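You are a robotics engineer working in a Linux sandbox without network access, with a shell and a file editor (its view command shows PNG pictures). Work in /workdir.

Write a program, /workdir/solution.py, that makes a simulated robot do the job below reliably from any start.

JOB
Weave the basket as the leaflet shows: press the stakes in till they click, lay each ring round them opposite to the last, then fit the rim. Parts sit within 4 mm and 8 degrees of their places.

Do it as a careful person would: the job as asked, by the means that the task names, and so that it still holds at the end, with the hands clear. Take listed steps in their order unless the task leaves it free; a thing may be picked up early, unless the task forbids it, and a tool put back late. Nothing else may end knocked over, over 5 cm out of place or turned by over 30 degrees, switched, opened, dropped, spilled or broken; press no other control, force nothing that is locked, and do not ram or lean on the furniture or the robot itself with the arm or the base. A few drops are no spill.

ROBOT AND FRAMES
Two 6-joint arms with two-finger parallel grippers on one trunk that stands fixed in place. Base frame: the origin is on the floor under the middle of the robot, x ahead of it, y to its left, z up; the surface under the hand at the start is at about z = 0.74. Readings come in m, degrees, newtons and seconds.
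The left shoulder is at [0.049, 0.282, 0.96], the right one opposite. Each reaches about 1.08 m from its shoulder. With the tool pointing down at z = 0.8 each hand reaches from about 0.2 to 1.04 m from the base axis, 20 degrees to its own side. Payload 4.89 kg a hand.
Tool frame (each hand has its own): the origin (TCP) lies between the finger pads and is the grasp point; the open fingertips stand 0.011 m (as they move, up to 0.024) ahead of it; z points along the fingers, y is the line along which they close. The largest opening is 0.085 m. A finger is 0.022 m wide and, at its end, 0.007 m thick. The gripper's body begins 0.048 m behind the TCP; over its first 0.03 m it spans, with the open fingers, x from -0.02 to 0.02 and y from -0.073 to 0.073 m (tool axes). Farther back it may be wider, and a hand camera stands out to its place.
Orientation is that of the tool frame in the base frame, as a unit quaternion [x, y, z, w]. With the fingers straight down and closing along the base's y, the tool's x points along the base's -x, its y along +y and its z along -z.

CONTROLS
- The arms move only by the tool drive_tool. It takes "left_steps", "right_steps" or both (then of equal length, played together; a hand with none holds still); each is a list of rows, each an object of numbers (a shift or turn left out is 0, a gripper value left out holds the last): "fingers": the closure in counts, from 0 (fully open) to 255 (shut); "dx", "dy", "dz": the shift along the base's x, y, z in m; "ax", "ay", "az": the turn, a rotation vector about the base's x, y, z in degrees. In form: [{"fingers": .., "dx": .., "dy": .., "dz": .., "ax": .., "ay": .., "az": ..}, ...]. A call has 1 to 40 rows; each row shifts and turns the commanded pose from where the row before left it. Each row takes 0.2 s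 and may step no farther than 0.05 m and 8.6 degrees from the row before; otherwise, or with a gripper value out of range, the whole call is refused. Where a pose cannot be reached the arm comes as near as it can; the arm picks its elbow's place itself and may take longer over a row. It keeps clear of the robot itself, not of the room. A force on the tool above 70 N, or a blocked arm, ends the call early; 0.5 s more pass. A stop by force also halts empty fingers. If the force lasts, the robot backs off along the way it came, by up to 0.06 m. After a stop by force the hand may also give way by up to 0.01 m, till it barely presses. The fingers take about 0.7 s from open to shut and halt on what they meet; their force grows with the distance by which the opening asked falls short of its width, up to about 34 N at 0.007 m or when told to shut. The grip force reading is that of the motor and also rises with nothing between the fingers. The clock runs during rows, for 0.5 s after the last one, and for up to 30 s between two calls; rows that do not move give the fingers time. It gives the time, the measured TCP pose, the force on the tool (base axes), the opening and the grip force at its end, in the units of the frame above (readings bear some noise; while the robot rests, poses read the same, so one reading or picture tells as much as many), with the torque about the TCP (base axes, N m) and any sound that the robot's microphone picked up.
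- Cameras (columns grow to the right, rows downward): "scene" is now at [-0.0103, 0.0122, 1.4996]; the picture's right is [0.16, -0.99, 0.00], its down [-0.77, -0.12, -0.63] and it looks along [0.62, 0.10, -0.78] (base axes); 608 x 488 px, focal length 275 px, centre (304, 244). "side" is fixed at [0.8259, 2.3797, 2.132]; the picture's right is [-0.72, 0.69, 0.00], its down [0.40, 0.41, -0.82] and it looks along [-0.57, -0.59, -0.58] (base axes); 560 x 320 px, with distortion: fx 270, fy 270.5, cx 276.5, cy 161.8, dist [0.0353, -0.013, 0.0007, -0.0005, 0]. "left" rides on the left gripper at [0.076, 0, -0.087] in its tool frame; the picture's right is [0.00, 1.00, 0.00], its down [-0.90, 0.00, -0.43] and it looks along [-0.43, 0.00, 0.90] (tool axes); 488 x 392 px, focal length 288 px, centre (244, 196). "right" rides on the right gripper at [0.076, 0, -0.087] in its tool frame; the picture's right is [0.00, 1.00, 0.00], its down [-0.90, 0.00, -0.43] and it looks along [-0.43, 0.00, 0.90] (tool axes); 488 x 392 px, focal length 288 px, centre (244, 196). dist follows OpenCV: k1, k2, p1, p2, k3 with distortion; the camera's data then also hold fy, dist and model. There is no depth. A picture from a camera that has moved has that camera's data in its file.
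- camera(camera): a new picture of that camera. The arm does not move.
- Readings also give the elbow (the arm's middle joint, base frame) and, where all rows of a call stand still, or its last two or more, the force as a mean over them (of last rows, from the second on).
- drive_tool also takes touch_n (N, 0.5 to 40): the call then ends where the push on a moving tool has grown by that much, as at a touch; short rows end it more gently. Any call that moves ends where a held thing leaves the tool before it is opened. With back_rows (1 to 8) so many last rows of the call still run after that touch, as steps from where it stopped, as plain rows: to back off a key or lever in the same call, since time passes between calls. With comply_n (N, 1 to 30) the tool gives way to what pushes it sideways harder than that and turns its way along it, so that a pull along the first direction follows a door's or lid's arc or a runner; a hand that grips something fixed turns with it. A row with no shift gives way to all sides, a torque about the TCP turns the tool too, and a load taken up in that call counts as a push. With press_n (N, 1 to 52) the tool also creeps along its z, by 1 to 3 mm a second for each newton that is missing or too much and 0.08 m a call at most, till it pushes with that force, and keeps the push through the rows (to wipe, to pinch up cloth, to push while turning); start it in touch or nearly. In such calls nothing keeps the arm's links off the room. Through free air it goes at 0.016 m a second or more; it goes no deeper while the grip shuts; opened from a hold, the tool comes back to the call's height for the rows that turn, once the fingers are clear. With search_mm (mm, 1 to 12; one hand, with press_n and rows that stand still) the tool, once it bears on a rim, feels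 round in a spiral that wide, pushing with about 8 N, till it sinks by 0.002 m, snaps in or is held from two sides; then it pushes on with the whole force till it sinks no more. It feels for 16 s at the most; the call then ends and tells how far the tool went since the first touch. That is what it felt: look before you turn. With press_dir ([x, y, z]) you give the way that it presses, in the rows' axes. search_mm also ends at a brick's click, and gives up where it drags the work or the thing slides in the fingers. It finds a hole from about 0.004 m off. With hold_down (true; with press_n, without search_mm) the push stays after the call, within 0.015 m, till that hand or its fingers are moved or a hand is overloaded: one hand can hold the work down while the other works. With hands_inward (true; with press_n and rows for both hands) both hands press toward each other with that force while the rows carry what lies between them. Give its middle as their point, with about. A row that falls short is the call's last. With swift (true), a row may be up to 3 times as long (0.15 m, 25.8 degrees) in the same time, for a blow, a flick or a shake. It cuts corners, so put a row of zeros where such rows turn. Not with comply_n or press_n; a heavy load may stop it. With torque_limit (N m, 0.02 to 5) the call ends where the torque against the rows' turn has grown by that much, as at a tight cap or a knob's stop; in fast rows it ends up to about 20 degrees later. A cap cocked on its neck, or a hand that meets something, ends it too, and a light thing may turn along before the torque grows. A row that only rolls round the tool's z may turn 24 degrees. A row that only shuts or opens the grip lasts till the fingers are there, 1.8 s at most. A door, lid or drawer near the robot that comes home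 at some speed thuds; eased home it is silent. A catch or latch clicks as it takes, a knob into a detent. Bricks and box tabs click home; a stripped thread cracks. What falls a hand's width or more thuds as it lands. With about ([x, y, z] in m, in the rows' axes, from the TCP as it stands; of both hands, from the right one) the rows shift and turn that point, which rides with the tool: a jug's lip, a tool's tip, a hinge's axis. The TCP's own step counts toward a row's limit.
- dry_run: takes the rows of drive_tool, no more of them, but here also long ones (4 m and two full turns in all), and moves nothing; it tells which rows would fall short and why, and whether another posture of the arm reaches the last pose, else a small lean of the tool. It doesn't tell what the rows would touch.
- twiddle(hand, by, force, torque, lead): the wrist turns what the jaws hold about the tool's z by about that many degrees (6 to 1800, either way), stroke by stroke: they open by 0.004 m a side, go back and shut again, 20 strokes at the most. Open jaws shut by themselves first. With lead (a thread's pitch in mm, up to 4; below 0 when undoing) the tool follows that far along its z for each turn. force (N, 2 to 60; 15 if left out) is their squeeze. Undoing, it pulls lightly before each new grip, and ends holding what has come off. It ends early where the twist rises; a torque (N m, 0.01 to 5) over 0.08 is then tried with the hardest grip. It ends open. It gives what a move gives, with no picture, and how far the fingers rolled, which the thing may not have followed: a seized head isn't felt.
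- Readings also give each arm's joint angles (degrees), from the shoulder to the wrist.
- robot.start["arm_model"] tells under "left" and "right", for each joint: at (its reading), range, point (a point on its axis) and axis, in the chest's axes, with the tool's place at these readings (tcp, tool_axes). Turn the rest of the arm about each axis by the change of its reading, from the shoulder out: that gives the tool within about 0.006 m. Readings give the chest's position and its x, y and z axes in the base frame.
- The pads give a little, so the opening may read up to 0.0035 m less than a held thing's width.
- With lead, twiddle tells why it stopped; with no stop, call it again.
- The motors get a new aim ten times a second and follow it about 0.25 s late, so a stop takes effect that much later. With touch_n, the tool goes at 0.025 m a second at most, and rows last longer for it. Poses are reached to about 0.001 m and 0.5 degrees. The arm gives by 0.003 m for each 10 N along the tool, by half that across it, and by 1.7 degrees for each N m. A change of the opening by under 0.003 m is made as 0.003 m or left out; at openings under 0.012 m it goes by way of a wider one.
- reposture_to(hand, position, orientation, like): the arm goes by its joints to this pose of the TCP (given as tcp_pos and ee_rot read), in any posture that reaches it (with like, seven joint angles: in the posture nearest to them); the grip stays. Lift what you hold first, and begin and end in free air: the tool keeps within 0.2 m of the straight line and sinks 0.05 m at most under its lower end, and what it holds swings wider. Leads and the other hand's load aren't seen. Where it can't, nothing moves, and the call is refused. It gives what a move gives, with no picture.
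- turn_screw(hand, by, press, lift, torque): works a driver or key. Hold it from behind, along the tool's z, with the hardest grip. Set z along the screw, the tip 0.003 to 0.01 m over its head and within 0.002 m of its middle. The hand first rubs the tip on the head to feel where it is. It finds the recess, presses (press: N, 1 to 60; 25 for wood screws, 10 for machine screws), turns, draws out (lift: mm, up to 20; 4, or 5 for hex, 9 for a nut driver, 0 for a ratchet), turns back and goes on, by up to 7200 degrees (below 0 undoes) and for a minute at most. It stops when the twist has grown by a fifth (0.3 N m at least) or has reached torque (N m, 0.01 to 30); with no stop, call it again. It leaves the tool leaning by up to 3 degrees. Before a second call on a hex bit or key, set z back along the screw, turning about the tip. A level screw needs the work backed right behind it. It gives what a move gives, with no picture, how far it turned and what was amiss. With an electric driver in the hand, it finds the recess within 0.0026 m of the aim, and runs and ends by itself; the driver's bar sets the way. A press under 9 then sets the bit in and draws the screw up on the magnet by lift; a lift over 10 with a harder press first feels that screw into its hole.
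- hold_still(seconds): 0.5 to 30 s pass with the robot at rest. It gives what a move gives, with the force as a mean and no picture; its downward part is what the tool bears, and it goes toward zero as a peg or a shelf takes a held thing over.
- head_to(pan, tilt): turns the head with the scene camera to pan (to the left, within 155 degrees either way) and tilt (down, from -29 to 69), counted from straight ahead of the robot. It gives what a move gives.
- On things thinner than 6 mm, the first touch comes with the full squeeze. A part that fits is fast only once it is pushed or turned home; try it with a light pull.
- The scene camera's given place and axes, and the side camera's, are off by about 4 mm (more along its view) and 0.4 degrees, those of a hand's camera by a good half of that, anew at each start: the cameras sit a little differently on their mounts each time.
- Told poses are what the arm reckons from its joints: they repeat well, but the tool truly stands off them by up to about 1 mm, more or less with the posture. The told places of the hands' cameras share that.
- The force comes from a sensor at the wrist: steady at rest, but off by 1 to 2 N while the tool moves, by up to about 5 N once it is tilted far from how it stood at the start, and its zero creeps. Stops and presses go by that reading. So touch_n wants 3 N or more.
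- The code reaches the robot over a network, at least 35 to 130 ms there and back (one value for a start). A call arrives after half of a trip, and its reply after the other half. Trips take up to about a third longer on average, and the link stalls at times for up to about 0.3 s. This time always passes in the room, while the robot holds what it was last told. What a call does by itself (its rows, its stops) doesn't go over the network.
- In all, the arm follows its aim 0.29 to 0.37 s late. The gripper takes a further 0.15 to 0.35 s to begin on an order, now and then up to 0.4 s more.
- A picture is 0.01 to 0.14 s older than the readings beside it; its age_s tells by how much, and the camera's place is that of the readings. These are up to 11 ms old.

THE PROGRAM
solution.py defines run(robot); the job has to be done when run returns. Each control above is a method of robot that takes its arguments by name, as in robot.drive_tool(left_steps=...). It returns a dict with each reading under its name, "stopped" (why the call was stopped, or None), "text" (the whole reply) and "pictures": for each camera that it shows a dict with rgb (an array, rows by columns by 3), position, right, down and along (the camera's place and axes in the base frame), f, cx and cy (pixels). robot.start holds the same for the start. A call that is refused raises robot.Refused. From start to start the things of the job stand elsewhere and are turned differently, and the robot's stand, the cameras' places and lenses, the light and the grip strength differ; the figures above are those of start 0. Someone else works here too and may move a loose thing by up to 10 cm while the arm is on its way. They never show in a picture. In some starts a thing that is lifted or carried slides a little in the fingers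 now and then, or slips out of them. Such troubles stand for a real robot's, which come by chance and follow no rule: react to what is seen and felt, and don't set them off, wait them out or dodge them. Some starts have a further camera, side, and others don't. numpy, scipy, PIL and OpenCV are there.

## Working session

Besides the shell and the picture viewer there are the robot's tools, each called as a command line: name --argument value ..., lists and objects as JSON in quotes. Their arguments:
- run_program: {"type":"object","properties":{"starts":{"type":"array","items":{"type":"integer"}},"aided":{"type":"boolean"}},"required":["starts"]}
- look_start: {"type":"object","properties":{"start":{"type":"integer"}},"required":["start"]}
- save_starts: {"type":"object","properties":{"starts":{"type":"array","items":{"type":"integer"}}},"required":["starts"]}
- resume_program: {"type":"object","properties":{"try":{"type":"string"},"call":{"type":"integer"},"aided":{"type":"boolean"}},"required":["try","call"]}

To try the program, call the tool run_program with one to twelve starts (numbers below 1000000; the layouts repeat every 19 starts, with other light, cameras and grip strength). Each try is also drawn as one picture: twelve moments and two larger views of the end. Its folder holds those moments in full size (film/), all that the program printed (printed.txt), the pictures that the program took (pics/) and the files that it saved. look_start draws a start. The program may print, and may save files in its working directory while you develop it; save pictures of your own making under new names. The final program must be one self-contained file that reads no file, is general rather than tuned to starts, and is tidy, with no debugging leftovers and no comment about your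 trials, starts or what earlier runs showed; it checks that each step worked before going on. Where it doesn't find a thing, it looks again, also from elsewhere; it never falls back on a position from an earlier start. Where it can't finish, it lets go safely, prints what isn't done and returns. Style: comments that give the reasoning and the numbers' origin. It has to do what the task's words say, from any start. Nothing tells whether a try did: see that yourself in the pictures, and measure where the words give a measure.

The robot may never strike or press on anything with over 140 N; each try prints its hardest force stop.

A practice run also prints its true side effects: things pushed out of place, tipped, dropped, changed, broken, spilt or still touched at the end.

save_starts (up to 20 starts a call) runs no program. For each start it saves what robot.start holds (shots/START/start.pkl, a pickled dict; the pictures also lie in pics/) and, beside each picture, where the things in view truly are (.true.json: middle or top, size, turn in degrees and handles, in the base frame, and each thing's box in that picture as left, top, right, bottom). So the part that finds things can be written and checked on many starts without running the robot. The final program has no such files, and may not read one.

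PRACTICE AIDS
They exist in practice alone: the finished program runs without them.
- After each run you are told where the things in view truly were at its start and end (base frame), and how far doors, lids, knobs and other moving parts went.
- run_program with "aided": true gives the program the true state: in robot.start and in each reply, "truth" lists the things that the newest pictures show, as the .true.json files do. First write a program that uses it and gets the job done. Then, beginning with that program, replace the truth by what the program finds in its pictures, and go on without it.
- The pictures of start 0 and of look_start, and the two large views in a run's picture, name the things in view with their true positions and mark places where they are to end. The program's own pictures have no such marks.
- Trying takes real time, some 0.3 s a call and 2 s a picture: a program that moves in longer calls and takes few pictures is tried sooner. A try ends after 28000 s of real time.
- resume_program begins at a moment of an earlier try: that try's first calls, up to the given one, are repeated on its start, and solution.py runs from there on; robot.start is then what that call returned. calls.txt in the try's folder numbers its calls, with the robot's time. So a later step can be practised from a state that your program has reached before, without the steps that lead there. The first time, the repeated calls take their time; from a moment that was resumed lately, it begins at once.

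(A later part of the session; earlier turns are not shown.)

View /workdir/runs/020_start40/film.png

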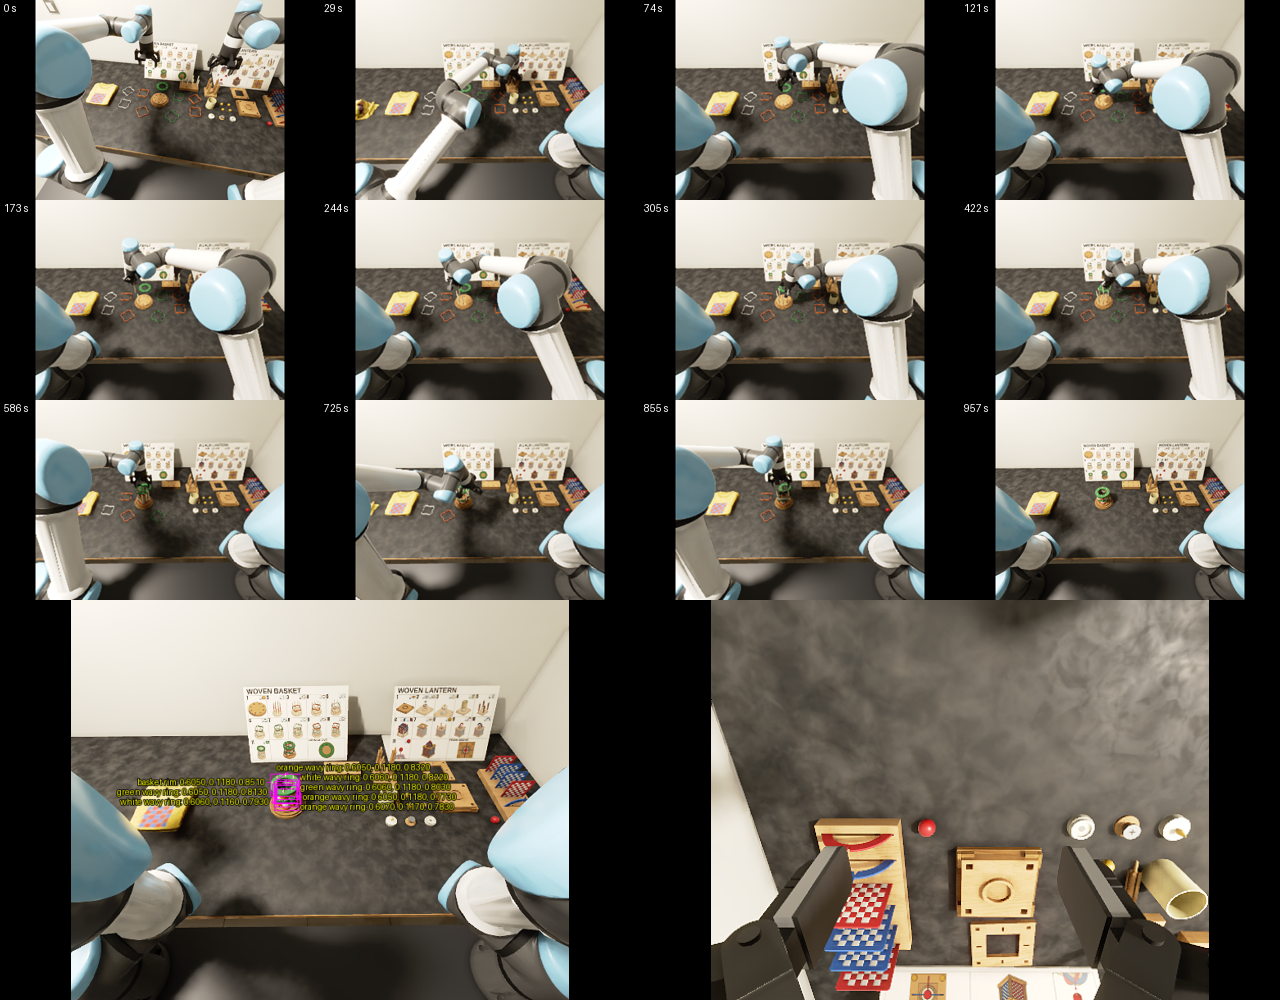

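```bash
cd /workdir; ls runs/020_start40 runs/020_start40/film; ls runs/020_start40/pics | wc -l; head -5 runs/020_start40/calls.txt | cut -c1-300; grep -n -i "force\|left the tool\|thud" runs/020_start40/calls.txt | cut -c1-300 | head -20
```

```text
runs/020_start40:
calls.txt
film
film.png
pics
printed.txt
solution.py

runs/020_start40/film:
00_0s.png
01_29s.png
02_74s.png
03_121s.png
04_173s.png
05_244s.png
06_305s.png
07_422s.png
08_586s.png
09_725s.png
10_855s.png
11_957s.png
220
1 4.2 s drive_tool
2 8.2 s drive_tool
3 8.3 s camera
4 14.5 s drive_tool
5 14.6 s camera
```

```bash
cd /workdir && cat src/d_plan.py
```

```text
# ------------------------------------------------------------------- grips

# held: the part's pose in the tool frame; pinch: where the pads touch it; width: of the
# part there; opening: before and after; cost: 0 for the surest; ready: whether the part
# can be put in the basket from this grip, or only be laid flat for a better one.
Grip = namedtuple("Grip", "held pinch width opening cost ready")
Plan = namedtuple("Plan", "arm grip tool seat")


def grip_at(point, axes, pinch, *rest):
    """The grip in which the pads' point pinch lies on the part's point, with these tool axes."""
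    return Grip(Pose(point - axes @ pinch, axes).inverse(), Pose(pinch), *rest)


def hand_boxes(width, opening):
    """What the hand sweeps between two openings: x, |y|, z from, then x, |y|, z to."""
    near, y, tip = 500 * width, 500 * opening, 1000 * fingertip(width)
    return np.array([                                       # mm, from pictures of the hand
        (-11, near, tip - 38, 11, y + 7, tip),              # pad
        (-7, near, tip - 40, 7, y + 13.5, tip - 5),         # its back
        (-15, near + 2, tip - 57, 15, y + 36, tip - 40),    # knuckle
        (-7, near + 20, -97, 7, 65 + y / 4, -35),           # outer link
        (-20, 0, -98, 20, 42, -49),                         # palm
        (-57, 0, -125, 95, 17, -82),                        # cable box and camera
        (-42, 0, -290, 42, 42, -98),                        # body and wrist
    ]) / 1000


def gaps(tool, boxes, points):
    """How far the points near the hand are from each of its boxes; 0 inside."""
    local = tool.inverse()(points)
    local[:, 1] = np.abs(local[:, 1])
    local = local[((local > boxes[:, :3].min(0) - 0.02) & (local < boxes[:, 3:].max(0) + 0.02))
                  .all(1)]
    beyond = np.maximum(boxes[:, None, :3] - local, local - boxes[:, None, 3:])
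    return np.linalg.norm(np.maximum(beyond, 0), axis=2)


def undersides(tool, boxes):
    """The height of each box's lowest corner."""
    low = boxes[:, [0, 4, 2]] * [1, -1, 1]
    return tool.p[2] + np.minimum(low * tool.R[2], boxes[:, 3:] * tool.R[2]).sum(1)


def way_in(tool):
    """The steepest way down along the pads."""
    return unit(tool.R[2, 1] * tool.R[:, 1] - UP)


def pinches(line, count, breadth, height):
    """Grips on a band, at the first points of its middle line, that get it out of a corner.

    Rolled ones are for a part that hangs askew on the stakes; they reach 4 mm deeper."""
    grips = []
    for (point, out), side, roll, lean in itertools.product(
            zip(line[:count], outward_of(line)), (90, -90), range(-90, 91, 30), range(-54, 55, 18)):
        axes = turn("z", bearing(out) + side) @ turn("x", roll) @ hand_axes(0.0, lean)
        width = np.abs(heading(float(roll))) @ [breadth, height, 0]
        pinch = [-0.007 * np.sign(lean), 0, 0.0165 if roll else 0.0205]
        grips.append(grip_at(point - 0.003 * UP, axes, pinch, width, width + 0.012,
                             abs(lean) / 70 + abs(roll) / 90, False))
    return grips


def ring_grips():
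    # Across two lobes from outside, where the pads pass between the stakes, with the
    # fingertips 2.5 mm off the table.  Flat pads find the curved wall about 5 mm broad.
    return [grip_at(0.0215 * heading(45.0) - 0.0035 * UP, hand_axes(45.0), [0, 0, 0.010],
                    0.076, MAX_OPEN, 0.0, True)] + pinches(RING_LINE[::2], 12, 0.005, RING_H)


def rim_grips():
    # On the band between two holes, the fingertips 1.5 mm above its underside.
    return [grip_at(0.039 * heading(22.5) - 0.003 * UP, hand_axes(22.5 + side), [0, 0, 0.0207],
                    0.0216, 0.036, 0.0, True)
            for side in (90, -90)] + pinches(loop(0.039, 24), 3, 0.0216, RIM_H)


def stake_grips():
    # Only the pads' last 3 mm reach round a stake that lies on the table.  A grip is ready
    # where the foot points to the camera's side and the hand stays above the table once
    # the stake is upright.
    on_pads = (([0, 0, 0.014], 0.0), ([0, 0, 0.0215], 0.5),
               ([-0.0088, 0, 0.0223], 1.0), ([0.0088, 0, 0.0223], 1.0))
    return [grip_at(height * UP, hand_axes(0.0, lean), pinch, 0.007, 0.018,
                    cost + 10 * abs(height - 0.074), 10 < lean < 65)
            for lean, (pinch, cost), height in itertools.product(
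                range(-165, 180, 15), on_pads, np.arange(0.008, 0.1, 0.011))]


def roomy(shape, grips):
    """The grips in which the rest of the part stays clear of the links and the palm."""
    return [grip for grip in grips if 0.005 < gaps(
        Pose(), hand_boxes(grip.width, grip.opening)[3:], grip.held(shape.body)).min(initial=1.0)]


GRIPS = {STAKE: roomy(STAKE, stake_grips()), RIM: roomy(RIM, rim_grips()),
         **dict.fromkeys(RINGS.values(), roomy(RINGS["white"], ring_grips()))}
# An upright stake is taken just under its point, so that the knuckles clear its neighbours.
# The lean shows its foot to the camera and adds reach.
TOP_GRIPS = [grip_at(0.0906 * UP, hand_axes(0.0, lean), [0.003, 0, 0.012], 0.007, 0.018, cost, True)
             for lean, cost in ((15.0, 0.0), (30.0, 1.5))]
# Not grips, but planned like them: shut fingertips set down just off either end of a stake.
SHOVES = [grip_at(height * UP, turn("y", 90.0) @ hand_axes(yaw, lean),
                  [-0.009 * np.sign(lean), 0, 0.024], 0.0, 0.0, abs(lean) / 60, False)
          for height, yaw, lean in itertools.product(
              (-0.018, STAKE_L + 0.018), range(0, 360, 45), (0, 35, -35))]


# ------------------------------------------------------------------- bench

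class Part:
    """A loose part of the kit, in the pose in which it was last seen or let go."""

    def __init__(self, shape, pose, astray=False):
        self.shape, self.pose = shape, pose
        self.astray = astray    # it has to be sought, beginning near pose
        self.place = None       # its pose on the base, once it is fitted
        self.views = []         # pictures from several sides of how it lies
        self.missed = []        # points at which it seemed to lie, but did not
        self.failed = []        # tool poses in which it could not be grasped
        self.grip = self.held = None

    @property
    def middle(self):
        return self.pose(self.shape.face.mean(0))

    @property
    def standing(self):
        return self.shape is STAKE and self.pose.tilt < 4.0


class Bench:
    """What is known to stand on the table."""

    def __init__(self, base):
        self.base, self.table = base, base.p[2] - BASE_H
        self.parts, self.clutter = [], np.zeros((0, 3))
        self.fixed = np.zeros((0, 3))
        self.add_fixed(base, loop(BASE_R, 80), HOLE_DEPTH)
        self.add_fixed(base.shifted(-HOLE_DEPTH * UP), loop(STAND_R, 100), BASE_H - HOLE_DEPTH)

    def add_fixed(self, top, curve, height):
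        # The top is set 1.5 mm low, since fingertips may touch it to get a thing off it.
        face = [curve * share - 0.0015 * UP for share in np.linspace(0.1, 1, 12)]
        walls = [curve - depth * UP for depth in np.arange(0.008, height, 0.007)]
        self.fixed = np.vstack([self.fixed, top(np.vstack(face + walls))])

    def on_table(self, point):
        return np.array([point[0], point[1], self.table])

    def bodies(self, but=None):
        """Points on the kit's fixed and loose things, but for one part."""
        return np.vstack([self.fixed] + [part.pose(part.shape.body) for part in self.parts
                                         if part is not but and not part.astray])

    def is_known(self, shape, pose):
        """Whether a known part that could be mistaken for this one has its middle there."""
        middle = Part(shape, pose).middle
        return any(np.linalg.norm(part.middle - middle) < 0.015 for part in self.parts
                   if not part.astray and (part.shape is STAKE) == (shape is STAKE))

    def sift_clutter(self):
        """Drop the clutter that is only the kit's own things, whose true shape is known."""
        keep = cKDTree(self.bodies()[:, :2]).query(self.clutter[:, :2])[0] > 0.02
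        for part in self.parts:
            keep &= part.astray | (level_distance(self.clutter, part.middle) > 0.03)
        self.clutter = self.clutter[keep]

    def risk(self, tool, boxes, bodies):
        """A cost for the hand's nearness to things; infinite where it would hit the kit.

        Clutter only counts as a cost, for its heights are overstated."""
        low = undersides(tool, boxes) - self.table
        if low[:2].min() < -0.0005 or low[2:].min() < 0.008:
            return np.inf
        room = gaps(tool, boxes, bodies).min(1, initial=0.02)
        if room.min() == 0:
            return np.inf
        brushed = (gaps(tool, boxes, self.clutter) < 0.008).any(0).sum()
        return (0.002 / (room + 0.001) - 0.002 / 0.021).sum() + 0.6 * np.log1p(brushed)

    def best_tool(self, arm, grip, poses, bodies, limit=np.inf, failed=()):
        """Of the part's poses, the one that the arm serves best in this grip, and the cost."""
        boxes, to_tool, options = hand_boxes(grip.width, grip.opening), grip.held.inverse(), []
        for pose in poses:
            tool = pose * to_tool
            # The hand comes from above: it leans 62 degrees at most, its pads' line 25.
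            if tool.R[2, 2] < -0.47 and abs(tool.R[2, 1]) < 0.43:
                again = sum(np.linalg.norm(tool.p - f.p) < 0.015 and tool.angle_to(f) < 20
                            for f in failed)
                cost = max(arm.strain(tool), arm.strain(tool.shifted(0.04 * UP))) + 1.5 * again
                options.append((cost, pose, tool))
        least, best = limit, None
        for cost, pose, tool in sorted(options, key=lambda option: option[0]):
            if cost >= least:
                break
            cost += self.risk(tool, boxes, bodies)
            above = tool.shifted(-0.04 * way_in(tool))
            if cost < least and self.risk(above, boxes, bodies) < np.inf:
                least, best = cost, pose
        return best, (least if best else np.inf)

    def plan(self, arms, part, place, grips):
        """Choose arm, grip, the tool's pose at the part, and the seat: where to let it go.

        The first arm is preferred.  Place and seat are in the frame of the basket's base.
        The seat is None where the part had better be laid flat somewhere else first."""
        def alike(pose):
            return [pose.spun(a) for a in np.arange(0.0, 360.0, part.shape.period)]

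        if part.shape is not STAKE:
            # The palm must stay off the stakes' points; the lower rings slide the rest.
            place = place.at_height(max(place.p[2], STAKE_L - HOLE_DEPTH - 0.0425))
        poses, bodies, least, best = alike(part.pose), self.bodies(part), np.inf, None
        detour = np.inf if part.standing else 4.0       # the cost of laying it down first
        for grip, arm in itertools.product(sorted(grips, key=lambda g: g.cost), arms):
            limit = least - grip.cost - (1.0 if grip.ready else detour)
            if limit <= 0:
                continue
            pose, cost = self.best_tool(arm, grip, poses, bodies, limit, part.failed)
            if pose:
                turned, more = self.best_tool(
                    arm, grip, alike(arm.base * place) if grip.ready else [], bodies, detour)
                cost += grip.cost + min(more, detour) + 0.4 * arms.index(arm)
                if cost < least:
                    seat = turned and arm.base.inverse() * turned
                    least, best = cost, Plan(arm, grip, pose * grip.held.inverse(), seat)
        return best

    def resting_pose(self, arms, part, place):
        """A pose 2 cm above free table where the first arm can lay down the part it holds.

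        If it can be had, it is one from which the next grasp leads straight to the place."""
        shape, arm, bodies = part.shape, arms[0], self.bodies(part)
        spots = np.array([self.on_table(self.base.p) + radius * heading(float(angle))
                          for radius in (0.15, 0.18, 0.21, 0.24) for angle in range(75, 286, 15)])
        spots = spots[level_distance(spots, part.middle) > 0.035]   # where it lay did not serve
        room = cKDTree(np.vstack([bodies, self.clutter])[:, :2]).query(spots[:, :2])[0]
        spots = spots[np.argsort(0.05 * level_distance(spots, arm.pose.p) - np.minimum(room, 0.1))]
        ready, poses = [grip for grip in GRIPS[shape] if grip.ready and grip.cost < 1.15], []
        for middle, yaw in itertools.product(spots[:4], np.arange(0.0, 360.0, 30.0)):
            flat = shape.lying(middle, yaw)
            poses.append(self.best_tool(arm, part.grip, [
                flat.spun(spin).shifted(0.02 * UP) for spin in (0, 180)], bodies)[0])
            onward = poses[-1] and self.plan(arms, Part(shape, flat), place, ready)
            if onward and onward.seat:
                return poses[-1]
        # What is held too steeply to be laid flat is stood on its lower end.
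        steep = arm.pose * part.held
        return next(filter(None, poses),
                    steep.shifted(spots[0] + 0.02 * UP - min(steep(shape.face), key=UP.dot)))

    def lowest_way(self, arm, part, goal):
        """The two ends of the lowest level way to goal that leaves room for hand and load.

        A part that slips out low down stays near and knocks nothing over."""
        things = np.vstack([self.bodies(part), self.clutter])
        tree, boxes = cKDTree(things), hand_boxes(part.grip.width, part.grip.width)
        load = part.held(part.shape.body)
        for z in np.arange(max(arm.pose.p[2] + 0.035, goal.p[2]), CLEAR_Z + 0.2, 0.012):
            ends = [arm.drawn_in(pose.at_height(z)) for pose in (arm.pose, goal)]
            way = ends[:1] + arm.path(*ends, 0.006)
            lowest = min(tool(load)[:, 2].min() for tool in way)
            if lowest > CLEAR_Z - 0.02 or lowest > self.table + 0.02 and all(
                    tree.query(tool(load))[0].min() > 0.011
                    and gaps(tool, boxes, things).min(initial=1.0) > 0.008 for tool in way):
                return ends
        return arm.pose, goal.at_height(arm.pose.p[2])
```

```bash
cd /workdir; awk '{printf "%s:%s%s ", $1,$2,substr($4,1,1)}' runs/020_start40/calls.txt | cut -c1-3600; echo; ls runs/020_start40/pics | grep png | tr '\n' ' ' | cut -c1-1800; echo; cat runs/020_start40/pics/$(ls runs/020_start40/pics | grep json | sed -n 30p)
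```

```text
1:4.2d 2:8.2d 3:8.3c 4:14.5d 5:14.6c 6:15.9h 7:16.0c 8:18.4d 9:18.5c 10:22.7d 11:22.8c 12:25.0d 13:25.1c 14:29.2d 15:29.4c 16:30.8d 17:30.9c 18:35.1d 19:35.2c 20:37.0d 21:41.6d 22:41.7c 23:45.9d 24:46.0c 25:48.2d 26:48.4c 27:52.2d 28:52.3c 29:56.1d 30:56.2c 31:58.4d 32:58.5c 33:60.4d 34:65.0d 35:65.0c 36:68.5d 37:73.8d 38:74.0c 39:78.2d 40:78.3c 41:80.5d 42:80.6c 43:84.4d 44:84.5c 45:88.3d 46:88.4c 47:90.6d 48:90.7c 49:92.6d 50:95.3d 51:95.5c 52:98.5d 53:98.6c 54:106.1d 55:108.9d 56:110.2d 57:111.7d 58:113.2d 59:115.3d 60:118.9d 61:120.5d 62:120.6c 63:122.1d 64:123.5d 65:124.9d 66:128.0d 67:129.8d 68:131.3d 69:133.3d 70:136.8d 71:139.6d 72:141.0d 73:142.4d 74:144.0d 75:146.1d 76:149.9d 77:151.4d 78:151.6c 79:153.0d 80:154.4d 81:155.8d 82:157.2d 83:158.9d 84:160.5d 85:162.3d 86:163.7d 87:165.1d 88:166.5d 89:168.2d 90:171.2d 91:171.3c 92:173.3d 93:173.4c 94:175.4d 95:175.5c 96:180.0d 97:180.1c 98:182.0d 99:183.4d 100:184.8d 101:186.2d 102:189.0d 103:190.8d 104:192.3d 105:194.3d 106:197.8d 107:200.8d 108:202.1d 109:203.5d 110:205.3d 111:207.4d 112:211.2d 113:212.8d 114:212.9c 115:214.4d 116:215.8d 117:217.2d 118:218.5d 119:221.4d 120:223.2d 121:225.0d 122:227.0d 123:231.2d 124:234.0d 125:235.4d 126:236.8d 127:238.6d 128:240.7d 129:244.5d 130:246.1d 131:246.2c 132:247.7d 133:249.1d 134:251.0d 135:252.6d 136:254.2d 137:256.2d 138:259.2d 139:259.3c 140:261.3d 141:261.4c 142:263.4d 143:263.5c 144:268.1d 145:268.2c 146:270.1d 147:273.3d 148:275.1d 149:276.9d 150:278.9d 151:282.4d 152:285.2d 153:286.6d 154:288.2d 155:290.3d 156:294.5d 157:296.1d 158:296.2c 159:297.7d 160:299.1d 161:300.4d 162:301.8d 163:304.7d 164:306.5d 165:308.1d 166:310.1d 167:314.5d 168:317.3d 169:318.7d 170:320.1d 171:321.7d 172:323.8d 173:327.9d 174:329.5d 175:329.6c 176:331.1d 177:332.5d 178:333.9d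 179:336.9d 180:338.7d 181:340.1d 182:342.1d 183:345.5d 184:348.3d 185:349.7d 186:351.1d 187:352.7d 188:354.8d 189:358.6d 190:360.2d 191:360.3c 192:361.8d 193:363.8d 194:365.4d 195:367.1d 196:368.5d 197:370.4d 198:372.2d 199:372.3c 200:374.3d 201:374.4c 202:376.4d 203:376.5c 204:379.4d 205:379.5c 206:381.2d 207:382.6d 208:384.0d 209:385.4d 210:388.3d 211:390.0d 212:391.5d 213:393.5d 214:397.0d 215:399.8d 216:401.2d 217:402.6d 218:404.1d 219:406.3d 220:410.1d 221:411.7d 222:411.8c 223:413.3d 224:414.7d 225:416.1d 226:417.4d 227:419.1d 228:420.7d 229:422.3d 230:423.7d 231:425.1d 232:426.4d 233:428.1d 234:429.9d 235:430.0c 236:432.0d 237:432.1c 238:434.1d 239:434.2c 240:437.2d 241:437.3c 242:439.2d 243:440.6d 244:442.0d 245:443.4d 246:446.1d 247:447.9d 248:449.4d 249:451.4d 250:455.1d 251:455.2c 252:456.7d 253:459.5d 254:461.1d 255:465.1d 256:468.9d 257:469.0c 258:471.6d 259:473.0d 260:477.4d 261:479.0d 262:481.4d 263:483.1d 264:483.3c 265:484.7d 266:488.3d 267:488.4c 268:489.9d 269:492.7d 270:494.1d 271:495.5d 272:497.1d 273:501.1d 274:504.7d 275:504.8c 276:507.3d 277:508.7d 278:513.1d 279:514.6d 280:517.0d 281:518.8d 282:518.9c 283:520.4d 284:526.2d 285:531.8d 286:531.9c 287:534.0d 288:538.4d 289:541.2d 290:542.6d 291:544.1d 292:548.1d 293:552.1d 294:552.2c 295:554.5d 296:555.9d 297:560.3d 298:561.9d 299:564.3d 300:566.1d 301:566.2c 302:567.6d 303:570.8d 304:570.9c 305:572.5d 306:575.3d 307:576.8d 308:580.7d 309:583.5d 310:583.6c 311:585.9d 312:587.2d 313:591.6d 314:593.2d 315:595.6d 316:597.2d 317:597.3c 318:598.7d 319:601.7d 320:601.8c 321:603.4d 322:606.2d 323:607.5d 324:608.9d 325:610.5d 326:614.4d 327:617.2d 328:617.3c 329:619.6d 330:621.0d 331:625.4d 332:626.8d 333:629.1d 334:630.7d 335:630.9c 336:632.3d 337:634.2d 338:634.3c 339:638.1d 340:638.2c 341:642.5d 342:642.6c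 34

000_left.png 000_right.png 000_scene.png 004_scene.png 007_left.png 009_scene.png 011_left.png 014_left.png 016_left.png 019_left.png 021_left.png 024_left.png 028_left.png 030_left.png 033_left.png 035_left.png 038_left.png 040_left.png 044_left.png 048_right.png 050_right.png 053_right.png 055_right.png 058_right.png 060_right.png 064_right.png 066_right.png 078_right.png 097_right.png 112_right.png 115_right.png 117_right.png 119_right.png 139_right.png 159_right.png 168_right.png 170_right.png 172_right.png 174_right.png 189_right.png 208_right.png 226_right.png 234_right.png 236_right.png 238_right.png 241_right.png 259_right.png 273_right.png 275_right.png 277_right.png 279_right.png 290_right.png 296_right.png 304_right.png 307_right.png 316_right.png 323_right.png 328_left.png 336_left.png 344_left.png 347_left.png 353_left.png 361_left.png 364_left.png 373_left.png 380_left.png 383_left.png 385_left.png 387_left.png 389_left.png 392_left.png 394_left.png 396_left.png 398_left.png 400_left.png 402_left.png 404_left.png 407_left.png 409_left.png 411_left.png 413_left.png 415_left.png 417_left.png 419_left.png 421_left.png 424_left.png 426_left.png 428_left.png 430_left.png 432_left.png 434_left.png 445_left.png 447_left.png 449_left.png 451_left.png 453_left.png 455_left.png 468_left.png 470_left.png 478_left.png 485_left.png 489_left.png 497_left.png 504_left.png 507_left.png 516_left.png 523_left.png 526_left.png 534_left.png 541_left.png 

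{"position": [0.5265, 0.1157, 0.9893], "right": [-0.5036, 0.8639, 0.0072], "down": [0.6719, 0.3864, 0.6319], "along": [0.5431, 0.3231, -0.775], "f": 287.5, "cx": 244.0, "cy": 196.0, "age_s": 0.023}
```

```bash
cd /workdir && python - <<'E'
import cv2, numpy as np
d='runs/020_start40/pics/'
n=['004_scene','007_left','009_scene','011_left','014_left','016_left','019_left','021_left','024_left']
im=[cv2.resize(cv2.imread(d+x+'.png'),(488,392)) for x in n]
for i,x in zip(im,n): cv2.putText(i,x,(5,20),0,0.6,(0,0,255),2)
cv2.imwrite('v/s40.png',np.vstack([np.hstack(im[i:i+3]) for i in (0,3,6)]))
E
sed -n 1,330p src/b_vision.py
```

```text
# ---------------------------------------------------------------- pictures

def fingertip(opening):
    """How far the fingertips stand ahead of the TCP: they swing on 57 mm links."""
    return np.sqrt(0.057 ** 2 - (opening / 2 - 0.005) ** 2) - 0.0325


def likeness(rgb, colour):
    """A number that is higher on that colour than on the table and on the other parts."""
    r, g, b = rgb[..., 0], rgb[..., 1], rgb[..., 2]
    if colour == "green":
        return 2.5 * np.maximum(g - np.maximum(r, b), 0)
    if colour == "orange":
        return np.maximum(1.7 * r - 1.2 * g - 0.3 * b, 0.2 * g)
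    if colour == "wood":
        return 1.3 * r - 0.7 * b
    return np.minimum(r, g) - 1.5 * np.abs(r - g)       # white, and the stakes' cream


class View:
    """A picture with its camera's pose; tool and opening tell what the fingers hide."""

    def __init__(self, picture, mount=np.zeros(6), tool=None, opening=MAX_OPEN):
        axes = np.column_stack([picture[k] for k in ("right", "down", "along")])
        self.told = Pose(picture["position"], Rotation.from_matrix(axes).as_matrix())
        self.camera = self.told.nudged(mount)
        self.f = picture["f"]
        self.centre = np.array([picture["cx"], picture["cy"]]) - 0.5
        self.tool, self.opening, self.screen = tool, opening, None
        rgb = cv2.GaussianBlur(np.asarray(picture["rgb"], np.float32), (0, 0), 0.6)
        # Most of any picture is grey table or white wall, which gives the colour cast.
        some = rgb[::4, ::4].reshape(-1, 3) + 1.0
        tint = some / some.mean(1, keepdims=True)
        grey = (np.ptp(tint, axis=1) < 0.35) & (some.min(1) > 30) & (some.max(1) < 240)
        cast = np.median(tint[grey], 0) if grey.any() else np.ones(3, np.float32)
        self.rgb = np.minimum(rgb / cast, 250 / cast.max())     # what is overexposed stays white

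    def project(self, points):
        local = (points - self.camera.p) @ self.camera.R
        return self.centre + self.f * local[..., :2] / np.maximum(local[..., 2:], 1e-3)

    def pixel_size(self, points):
        return np.maximum((points - self.camera.p) @ self.camera.R[:, 2], 1e-3) / self.f

    def sample(self, picture, points):
        """The values that a map of this picture has where the points appear."""
        at = np.clip(self.project(points), -1e4, 1e4).astype(np.float32).reshape(-1, 2)
        grid = np.resize(at, (len(at) // 1024 + 1, 1024, 2))
        found = cv2.remap(picture, grid, None, cv2.INTER_LINEAR, borderMode=cv2.BORDER_REPLICATE)
        depth = picture.shape[2:]
        return found.reshape((-1,) + depth)[:len(at)].reshape(points.shape[:-1] + depth)

    def colours(self, points):
        return self.sample(self.rgb, points)

    def hide_behind(self, points):
        """Count as hidden, from now on, what lies over 1 cm behind these points of known things."""
        points = points[self.shows(points)]
        nearest = np.ones(self.rgb.shape[:2], np.float32)
        np.minimum.at(nearest, tuple(np.int32(self.project(points).T[::-1] + 0.5)),
                      self.pixel_size(points))
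        self.screen = cv2.erode(nearest, np.ones((5, 5))) + 0.01 / self.f

    def shows(self, points):
        """Which points lie in the picture, and not behind known things or the own fingers."""
        at = self.project(points)
        seen = ((at > 3) & (at < np.array(self.rgb.shape[1::-1]) - 4)).all(-1)
        if self.screen is not None:
            seen &= self.pixel_size(points) < self.sample(self.screen, points)
        if self.tool is None:
            return seen
        ray = self.tool.inverse()(points) - CAMERA_AT
        for x in (0.013, 0.0, -0.012):      # front, middle and back of the fingers
            share = (x - CAMERA_AT[0]) / np.minimum(ray[..., 0], -1e-6)
            out = np.abs(share * ray[..., 1]) - self.opening / 2
            back = fingertip(self.opening) - CAMERA_AT[2] - share * ray[..., 2]
            seen &= ~((share < 1) & (back > -0.003) & ((out > -0.001) | (back > 0.06))
                      & (out < 0.016 + 1.2 * np.maximum(back - 0.025, 0)))
        return seen

    def plan(self, middle, half, cell):
        """A square of the level plane through middle: its points, colours and which show."""
        steps = np.arange(-round(half / cell), round(half / cell) + 1) * cell
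        points = np.stack(np.meshgrid(steps, steps, [0.0], indexing="ij"), -1)[:, :, 0] + middle
        return points, self.colours(points), self.shows(points)


# ------------------------------------------------------------------ shapes

def loop(radius, count, middle=(0.0, 0.0, 0.0)):
    """A closed curve with the material on its left; a hole is such a loop reversed."""
    return np.reshape(radius, (-1, 1)) * heading(np.arange(count) * 360.0 / count) + middle


def outward_of(curve):
    return unit(np.cross(np.roll(curve, -1, 0) - np.roll(curve, 1, 0), UP))


class Flat:
    """A part with upright walls.  Its origin is the middle of its top face."""

    darker = 0.25       # how much an edge counts that has more of the part's colour outside

    def __init__(self, name, colour, period, height, walls, holes=()):
        self.name, self.colour, self.period, self.height = name, colour, period, height
        self.curves = list(walls) + list(holes)
        self.top = np.vstack(self.curves)
        self.out = np.vstack([outward_of(c) for c in self.curves])
        self.walled = np.arange(len(self.top)) < sum(len(w) for w in walls)
        self.face = (self.top - 0.0012 * self.out)[self.walled]
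        self.inside = self.face - 0.004 * UP
        self.body = np.vstack([self.top[self.walled] - depth * UP
                               for depth in np.linspace(0, height, 2 + int(height / 0.012))])

    def outline(self, eye):
        """Edge points as seen from eye, their normals across the sight line, their weights.

        Where a wall faces the eye its foot is the silhouette, and its top edge only a
        crease in one colour, which counts for little."""
        facing = ((eye - self.top) * self.out).sum(1) > 0
        foot = facing & self.walled
        points = np.vstack([self.top, self.top[foot] - self.height * UP])
        along = np.cross(UP, np.vstack([self.out, self.out[foot]]))
        weights = np.r_[np.where(foot, 0.0, 1.0), np.full(foot.sum(), 0.6)]
        keep = weights > 0
        return points[keep], unit(np.cross(along, eye - points))[keep], weights[keep]

    def righted(self, pose):
        """The same pose, told with the upper face as the top."""
        return pose if pose.R[2, 2] >= 0 else pose.nudged([0, 0, -self.height, 180, 0, 0])

    def lying(self, middle, yaw):
        """The pose of the part when it lies flat on the table point middle."""
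        return Pose(middle + self.height * UP, turn("z", yaw))

    def template(self, yaw, cell):
        half = int((np.linalg.norm(self.top, axis=1).max() + 0.008) / cell)
        picture = np.zeros((2 * half + 1,) * 2, np.uint8)
        curves = [np.int32(16 * ((c @ turn("z", yaw).T)[:, 1::-1] / cell + half))
                  for c in self.curves]
        return np.float32(cv2.fillPoly(picture, curves, 255, cv2.LINE_AA, 4))


class Rod:
    """A stake.  Its origin is its chamfered foot, and z runs to its point."""

    name, colour = "stake", "cream"
    period = 15.0       # it is round, so this is only the step in which grasps are tried

    def __init__(self, darker):
        self.darker = darker    # how much an edge counts where the stake is darker than its ground
        profile = ((0.0, 0.0023), (0.0022, STAKE_R), (STAKE_L - STAKE_POINT, STAKE_R),
                   (STAKE_L, 0.0007))
        self.skin = np.vstack([loop(r, 16, z * UP) for z, r in profile])
        self.face = self.inside = np.outer(np.linspace(0.004, STAKE_L - STAKE_POINT, 20), UP)
        self.body = np.vstack([loop(STAKE_R, 4, z * UP) for z in np.linspace(0, STAKE_L, 19)])

    def outline(self, eye):
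        """The convex hull of the skin; its short sides give the two ends their weight."""
        ahead = unit(STAKE_L / 2 * UP - eye)
        side = unit(np.cross(ahead, UP + 1e-6))
        rays = self.skin - eye
        flat = np.c_[rays @ side, rays @ np.cross(ahead, side)] / (rays @ ahead)[:, None]
        hull = self.skin[cv2.convexHull(np.float32(1000 * flat), returnPoints=False).ravel()]
        edges = np.roll(hull, -1, 0) - hull
        pieces = np.ceil(np.linalg.norm(edges, axis=1) / 0.003).astype(int)
        shares = np.concatenate([(np.arange(n) + 0.5) / n for n in pieces])
        along = np.repeat(edges, pieces, 0)
        points = np.repeat(hull, pieces, 0) + shares[:, None] * along
        return points, unit(np.cross(along, points - eye)), np.ones(len(points))

    def righted(self, pose):
        """The same pose, told with a level y axis."""
        return Pose(pose.p, turn("z", bearing(pose.R[:, 2])) @ turn("y", pose.tilt))

    def lying(self, middle, yaw):
        """The pose of the stake when it lies on the table point middle, pointing to yaw."""
        foot = middle + STAKE_R * UP - STAKE_L / 2 * heading(yaw)
        return Pose(foot, turn("z", yaw) @ turn("y", 90.0))


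class Fence:
    """The eight stakes as they stand in the base, in the base's frame."""

    colour, darker = "cream", 1.0

    @staticmethod
    def outline(eye):
        feet = HOLES - HOLE_DEPTH * UP
        points, normals, weights = zip(*(STAKE.outline(eye - foot) for foot in feet))
        points = [some + foot for some, foot in zip(points, feet)]
        return np.vstack(points), np.vstack(normals), np.concatenate(weights)


def wavy_ring(colour):
    half = RING_WALL / 2 * outward_of(RING_LINE)
    return Flat(colour + " ring", colour, 90.0, RING_H,
                [RING_LINE + half, (RING_LINE - half)[::-1]])


def rectangle(half_x, half_y):
    corners = np.array([[1, -1, 0], [1, 1, 0], [-1, 1, 0], [-1, -1, 0]]) * [half_x, half_y, 0]
    return np.vstack([np.linspace(a, b, 24, endpoint=False)
                      for a, b in zip(corners, np.roll(corners, -1, 0))])


HOLES = loop(CIRCLE_R, 8)
RING_LINE = loop(CIRCLE_R + RING_WAVE * np.cos(np.arange(96) * np.pi / 12), 96)
# A base hole shows as a dark spot a little inside its chamfer.
BASE = Flat("base", "wood", 45.0, HOLE_DEPTH, [loop(BASE_R, 64)],
            [loop(0.0039, 16, h - 0.0008 * UP)[::-1] for h in HOLES])
RIM = Flat("rim", "green", 45.0, RIM_H, [loop(RIM_OUT, 72), loop(RIM_IN, 48)[::-1]],
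           [loop(RIM_HOLE_R, 16, h)[::-1] for h in HOLES])
BLOCK = Flat("block", "wood", 180.0, BLOCK_H, [rectangle(*BLOCK_HALF)])
RINGS = {colour: wavy_ring(colour) for colour in RING_ORDER}
STAKE, STAKE_OVER_HOLE = Rod(0.8), Rod(0.25)


# ----------------------------------------------------------------- fitting

BY_QUALITY = operator.itemgetter(1)     # finds are pairs of a pose and a number from 0 to 1


def find_edges(shape, pose, view, reach):
    """Search reach pixels to both sides of the shape's outline for the picture's edges.

    Gives the outline's points and normals, how far off each edge lies, how far it
    is to be trusted (0 to 1) and the size of a pixel there."""
    points, normals, weights = shape.outline(pose.inverse()(view.camera.p))
    points, normals = pose(points), normals @ pose.R.T
    seen = view.shows(points)
    points, normals, weights = points[seen], normals[seen], weights[seen]
    pixel = view.pixel_size(points)
    steps = np.arange(-np.ceil(2 * reach) - 2, np.ceil(2 * reach) + 3) / 2
    rgb = view.colours(points[:, None] + (pixel[:, None] * steps)[..., None] * normals[:, None])
    change = np.linalg.norm(rgb[:, 2:] - rgb[:, :-2], axis=2) / (rgb.mean((1, 2))[:, None] + 40)
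    # An edge at which the part's colour ends is preferred: that keeps apart the two
    # sides of a thin wall.
    like = likeness(rgb, shape.colour)
    merit = change * np.where(like[:, 2:] < like[:, :-2], 1.0, shape.darker)
    before, here, after = change[:, :-2], change[:, 1:-1], change[:, 2:]
    merit = merit[:, 1:-1] * ((here >= before) & (here >= after))
    best = np.arange(len(points)), (merit * np.exp(-(steps[2:-2] / reach) ** 2)).argmax(1)
    between = (after - before)[best] / np.maximum(4 * (2 * here - before - after)[best], 1e-6)
    offsets = (steps[2:-2][best[1]] + np.clip(between, -0.25, 0.25)) * pixel
    # Grain and mottling change the colour by a few hundredths a pixel, edges by more.
    trust = np.clip((merit[best] - 0.03) / 0.08, 0, 1)
    return points, normals, offsets, trust, weights, pixel


def sensitivity(frame, points, normals):
    """How far the points move along their normals for each number of frame.nudged."""
    points, normals = frame.inverse()(points), normals @ frame.R
    return np.c_[normals, np.radians(np.cross(points, normals))]


def agreement(shape, pose, views):
    """The share of the visible outline that has an edge within about a pixel."""
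    hits, count = 0.0, 0.0
    for view in views:
        _, _, offsets, trust, weights, pixel = find_edges(shape, pose, view, 2.5)
        hits += (weights * trust * np.exp(-0.5 * (offsets / pixel / 1.2) ** 2)).sum()
        count += weights.sum()
    return hits / max(count, 40.0)


def fit(shape, views, guess, spread, reach=0.004, frame=None, start=np.zeros(6)):
    """The pose near guess whose outline lies on the pictures' edges, and its agreement.

    spread tells how far (three shifts, three turns, in the axes of frame) the part may
    be from the guess, and reach how far off its edges are sought at first."""
    frame = frame or guess
    within, spread, step = frame.inverse() * guess, np.asarray(spread, float), np.array(start)
    for share in (1.0, 0.7, 0.5, 0.3, 0.0, 0.0):
        moved = frame.nudged(step)
        rows, wanted = [np.diag(1 / spread)], [-step / spread]
        for view in views:
            pixels = max(2.5, share * reach / view.pixel_size(guess.p))
            points, normals, offsets, trust, weights, pixel = find_edges(
                shape, moved * within, view, pixels)
            slopes = sensitivity(moved, points, normals)
            weights = np.sqrt(weights * trust / (1 + (3 * offsets / pixel / pixels) ** 2)) / pixel
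            rows.append(slopes * weights[:, None])
            wanted.append(offsets * weights)
        step = step + np.linalg.lstsq(np.vstack(rows), np.concatenate(wanted), rcond=None)[0]
    pose = frame.nudged(step) * within
    return pose, agreement(shape, pose, views)


def best_fit(shape, views, guesses, *settings):
    return max((fit(shape, views, guess, *settings) for guess in guesses), key=BY_QUALITY)


def calibrate(views, base):
    """The camera's mounting error and the base's pose that suit all views together.

    A mounting error turns with the hand while the base stays put, so views from
    different sides tell the two apart."""
    sightings = []
    for view in views:
        pose, _ = fit(BASE, [view], base, (0.01, 0.01, 0.005, 0.3, 0.3, 3.0), 0.006)
        points, normals, offsets, trust, weights, pixel = find_edges(BASE, pose, view, 2.5)
        found = view.camera.inverse()(points + offsets[:, None] * normals)
        sightings.append((view, pose.inverse()(points), found,
                          normals @ view.camera.R * (trust * weights / pixel)[:, None]))

    def errors(x):
        rows = [x / ((0.003,) * 3 + (0.3,) * 3 + (0.02, 0.02, 0.02, 0.05, 0.05, 10.0))]
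        for view, points, found, normals in sightings:
            seen = view.told.nudged(x[:6]).inverse() * base.nudged(x[6:])
            rows.append(((seen(points) - found) * normals).sum(1))
        return np.concatenate(rows)

    x = least_squares(errors, np.zeros(12), loss="soft_l1", f_scale=0.5, x_scale="jac").x
    for view in views:
        view.camera = view.told.nudged(x[:6])
    base = base.nudged(x[6:])
    return x[:6], Pose(base.p, turn("z", base.yaw))


LYING = (0.01, 0.01, 1e-6, 0.001, 0.001, 20.0)      # spread of a part that lies flat
ANYHOW = (0.01, 0.01, 0.01, 15.0, 15.0, 20.0)


def has_its_colour(shape, pose, views):
    """Whether the part is green, pale or orange-brown, as it should be."""
    inside = pose(shape.inside)
    seen = np.vstack([view.colours(inside)[view.shows(inside)] for view in views])
    if len(seen) < 8:
        return False
```

View /workdir/v/s40.png

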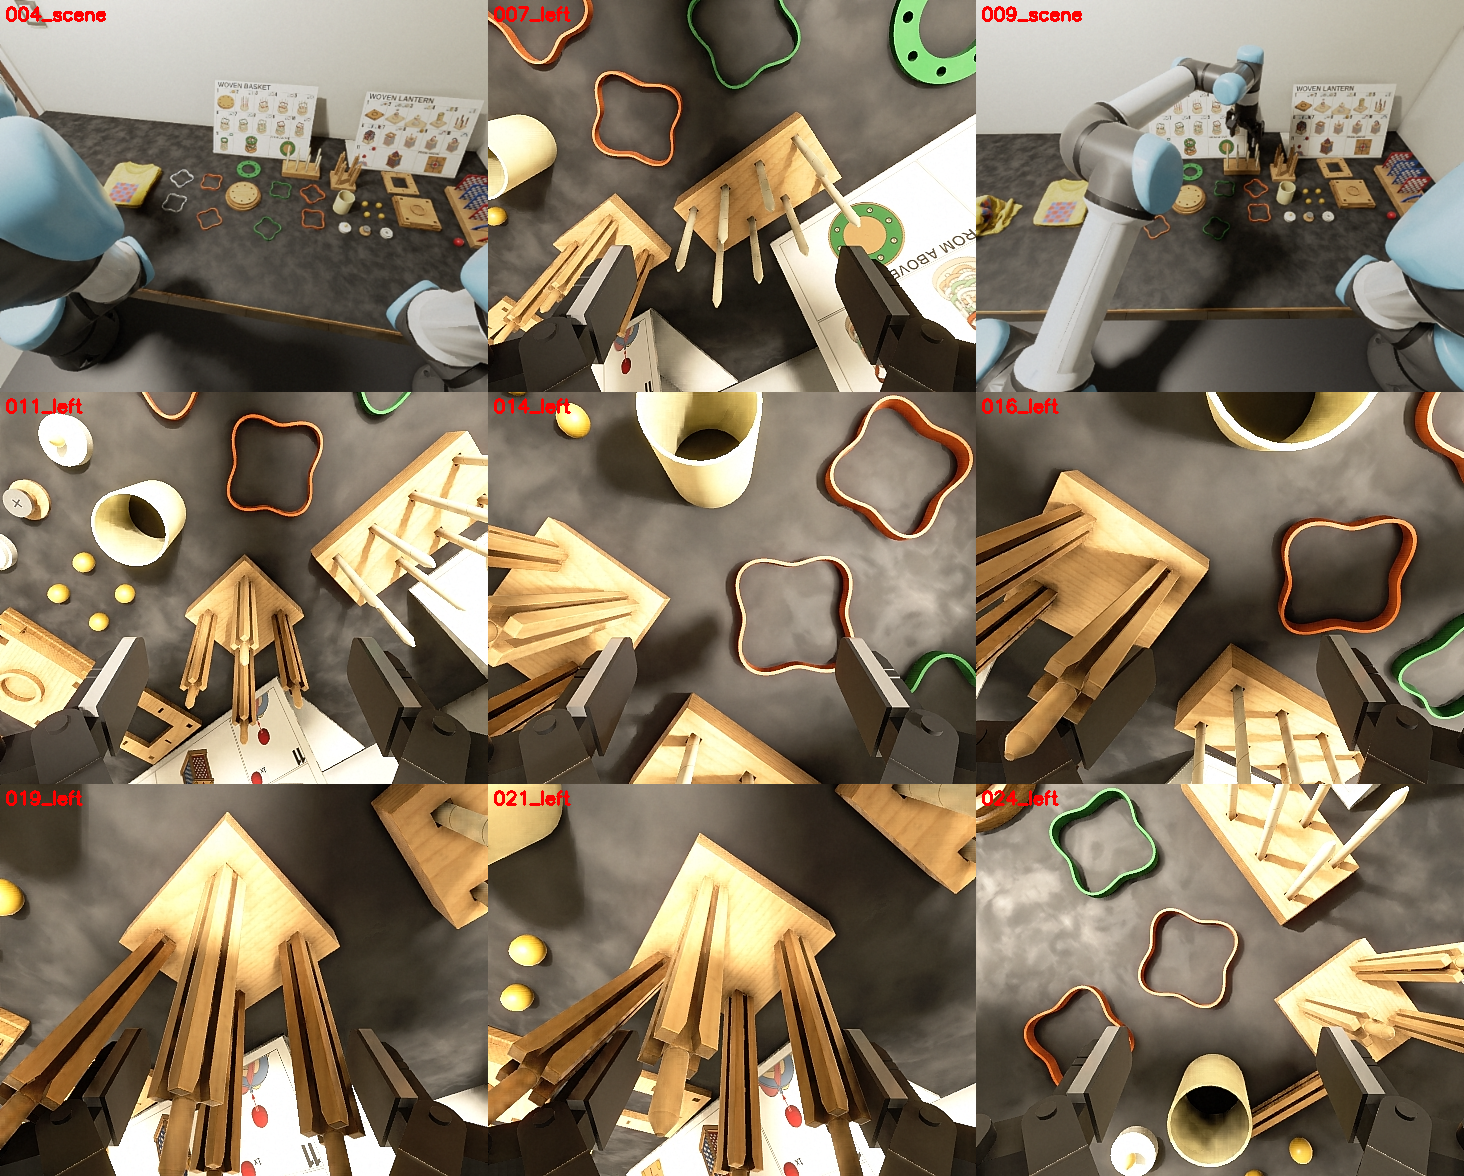

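```bash
cd /workdir && sed -n 330,401p src/b_vision.py; ls shots | tr '\n' ' '; ls dev; ls runs | wc -l
```

```text
        return False
    # Top faces are often overexposed: what is near that is left out, up to two thirds of it.
    seen = seen[seen.max(1) <= max(210, np.percentile(seen.max(1), 33))]
    r, g, b = np.median(seen / (seen.mean(1, keepdims=True) + 5), 0)
    return {"green": g - max(r, b) > 0.06,
            "orange": r - g > 0.08 and r - b > 0.15,
            "white": abs(r - g) < 0.08 and abs(r - b) < 0.2,
            "cream": -0.08 < r - g < 0.16 and -0.12 < r - b < 0.55,
            "wood": r > g - 0.05}[shape.colour]


def sharpened(picture, fine, coarse):
    return cv2.GaussianBlur(picture, (0, 0), fine) - cv2.GaussianBlur(picture, (0, 0), coarse)


def spot(shape, view, middle, half, count, cell=0.002):
    """The best matches of a level shape whose top is at middle's height, with their scores.

    A score is the correlation with the shape's plan times the agreement of its edges."""
    points, rgb, shown = view.plan(middle, half, cell)
    like = sharpened(likeness(rgb, shape.colour), 0.7, 5.0) * shown
    like = np.float32(np.tanh(like / 30))       # so that a part in shadow counts as much
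    scores, yaws = np.full(like.shape, -1.0), np.zeros(like.shape)
    for yaw in np.arange(0.0, shape.period, 7.5):
        template = np.tanh(sharpened(shape.template(yaw, cell), 1.0, 5.0) / 30)
        energy = cv2.boxFilter(like ** 2, -1, template.shape) + 0.01
        score = cv2.filter2D(like, -1, template) / np.sqrt(
            energy * template.size * (template ** 2).sum())
        yaws[score > scores] = yaw
        scores = np.maximum(scores, score)
    matches = []
    for _ in range(count):
        at = np.unravel_index(scores.argmax(), scores.shape)
        pose = Pose(points[at], turn("z", wrap(yaws[at], shape.period)))
        for reach in (2.5 * cell, 0.002):
            pose, quality = fit(shape, [view], pose, LYING, reach)
        if has_its_colour(shape, pose, [view]):
            matches.append((pose, scores[at] * quality))
        scores[level_distance(points, points[at]) < 0.03] = -1.0
    return sorted(matches, key=BY_QUALITY, reverse=True)


def base_by_holes(view, guess):
    """The base within 4 cm of guess, found by its eight dark holes, and its agreement.

    From close by its outline alone misleads, for the step under it shows more clearly."""
    points, rgb, _ = view.plan(guess.p, 0.08, 0.001)
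    dark = np.sqrt(cv2.morphologyEx(rgb.mean(2), cv2.MORPH_BLACKHAT, np.ones((11, 11))))
    yaws = np.arange(-20.0, 23.0, 2.5)
    scores = np.array([
        sum(np.roll(dark, step, (0, 1))
            for step in np.int32(np.round(-1000 * HOLES @ turn("z", yaw)[:2].T)))
        for yaw in yaws])[:, 40:-40, 40:-40]
    best, *at = np.unravel_index(scores.argmax(), scores.shape)
    return fit(BASE, [view], Pose(points[at[0] + 40, at[1] + 40], turn("z", yaws[best])), LYING)


def stakes_in(block):
    return [block * Pose([x, y, BLOCK_FLOOR - BLOCK_H]) for x, y in BLOCK_SLOTS]


def held_flat(shape, view, guess, pinch):
    """The pose of a ring or rim that may have swivelled or sagged between the pads, or None."""
    for sags, swivels, enough in (([0], (0, 6, -6), 0.8), ((0, 6, -6), range(-36, 37, 6), 0.62)):
        pose, quality = max((fit(shape, [view], guess, (0.002, 0.0005, 0.002, 1.5, 6.0, 2.0), 0.003,
                                 pinch, [0, 0, 0, sag, swivel, 0])
                             for sag in sags for swivel in swivels), key=BY_QUALITY)
        if quality > enough:
            return pose
    return None


0 1 10 11 12 13 14 15 16 17 18 2 3 4 5 6 7 8 9 base0.py
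brief.sh
build.sh
c2.py
cal.pkl
collect.py
common.py
data.py
ed.py
m1.py
mont.py
odd.sh
t_b.py
t_band.py
t_c2.py
t_cal.py
t_clut.py
t_conf.py
t_fit.py
t_held.py
t_hunt.py
t_ins.py
t_laid.py
t_last.py
t_mask.py
t_plan.py
t_plan2.py
t_plan3.py
t_plan4.py
t_planner.py
t_poke.py
t_rim.py
t_show.py
t_spot.py
t_stake.py
t_stake2.py
t_up.py
t_up2.py
t_vol.py
t_yaw.py
trace.py
u.py
65
```

```bash
cd /workdir
for r in runs/020*; do echo $r $(ls $r/pics | grep -c 'scene.png'); done; for r in runs/01[0-9]*; do echo -n "$(basename $r):$(ls $r/pics | grep -c 'scene.png') "; done
```

```text
runs/020_start38 2
runs/020_start39 2
runs/020_start40 3
runs/020_start41 2
runs/020_start42 2
runs/020_start43 2
010_start1:2 010_start5:2 011_start1:2 011_start5:2 012_start13:2 012_start14:2 012_start7:2 012_start8:2 013_start2:1 013_start3:1 013_start4:1 013_start6:1 014_start2:3 014_start3:2 014_start4:5 014_start6:2 015_start10:2 015_start11:2 015_start12:2 015_start15:2 015_start16:2 015_start9:2 016_start17:2 016_start18:2 016_start28:2 016_start29:2 016_start31:3 016_start35:2 017_start19:2 017_start21:2 017_start24:2 017_start26:2 017_start30:2 017_start33:2 018_start31:0 019_start20:5 019_start22:2 019_start23:5 019_start25:2 019_start27:2 019_start32:2 
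```

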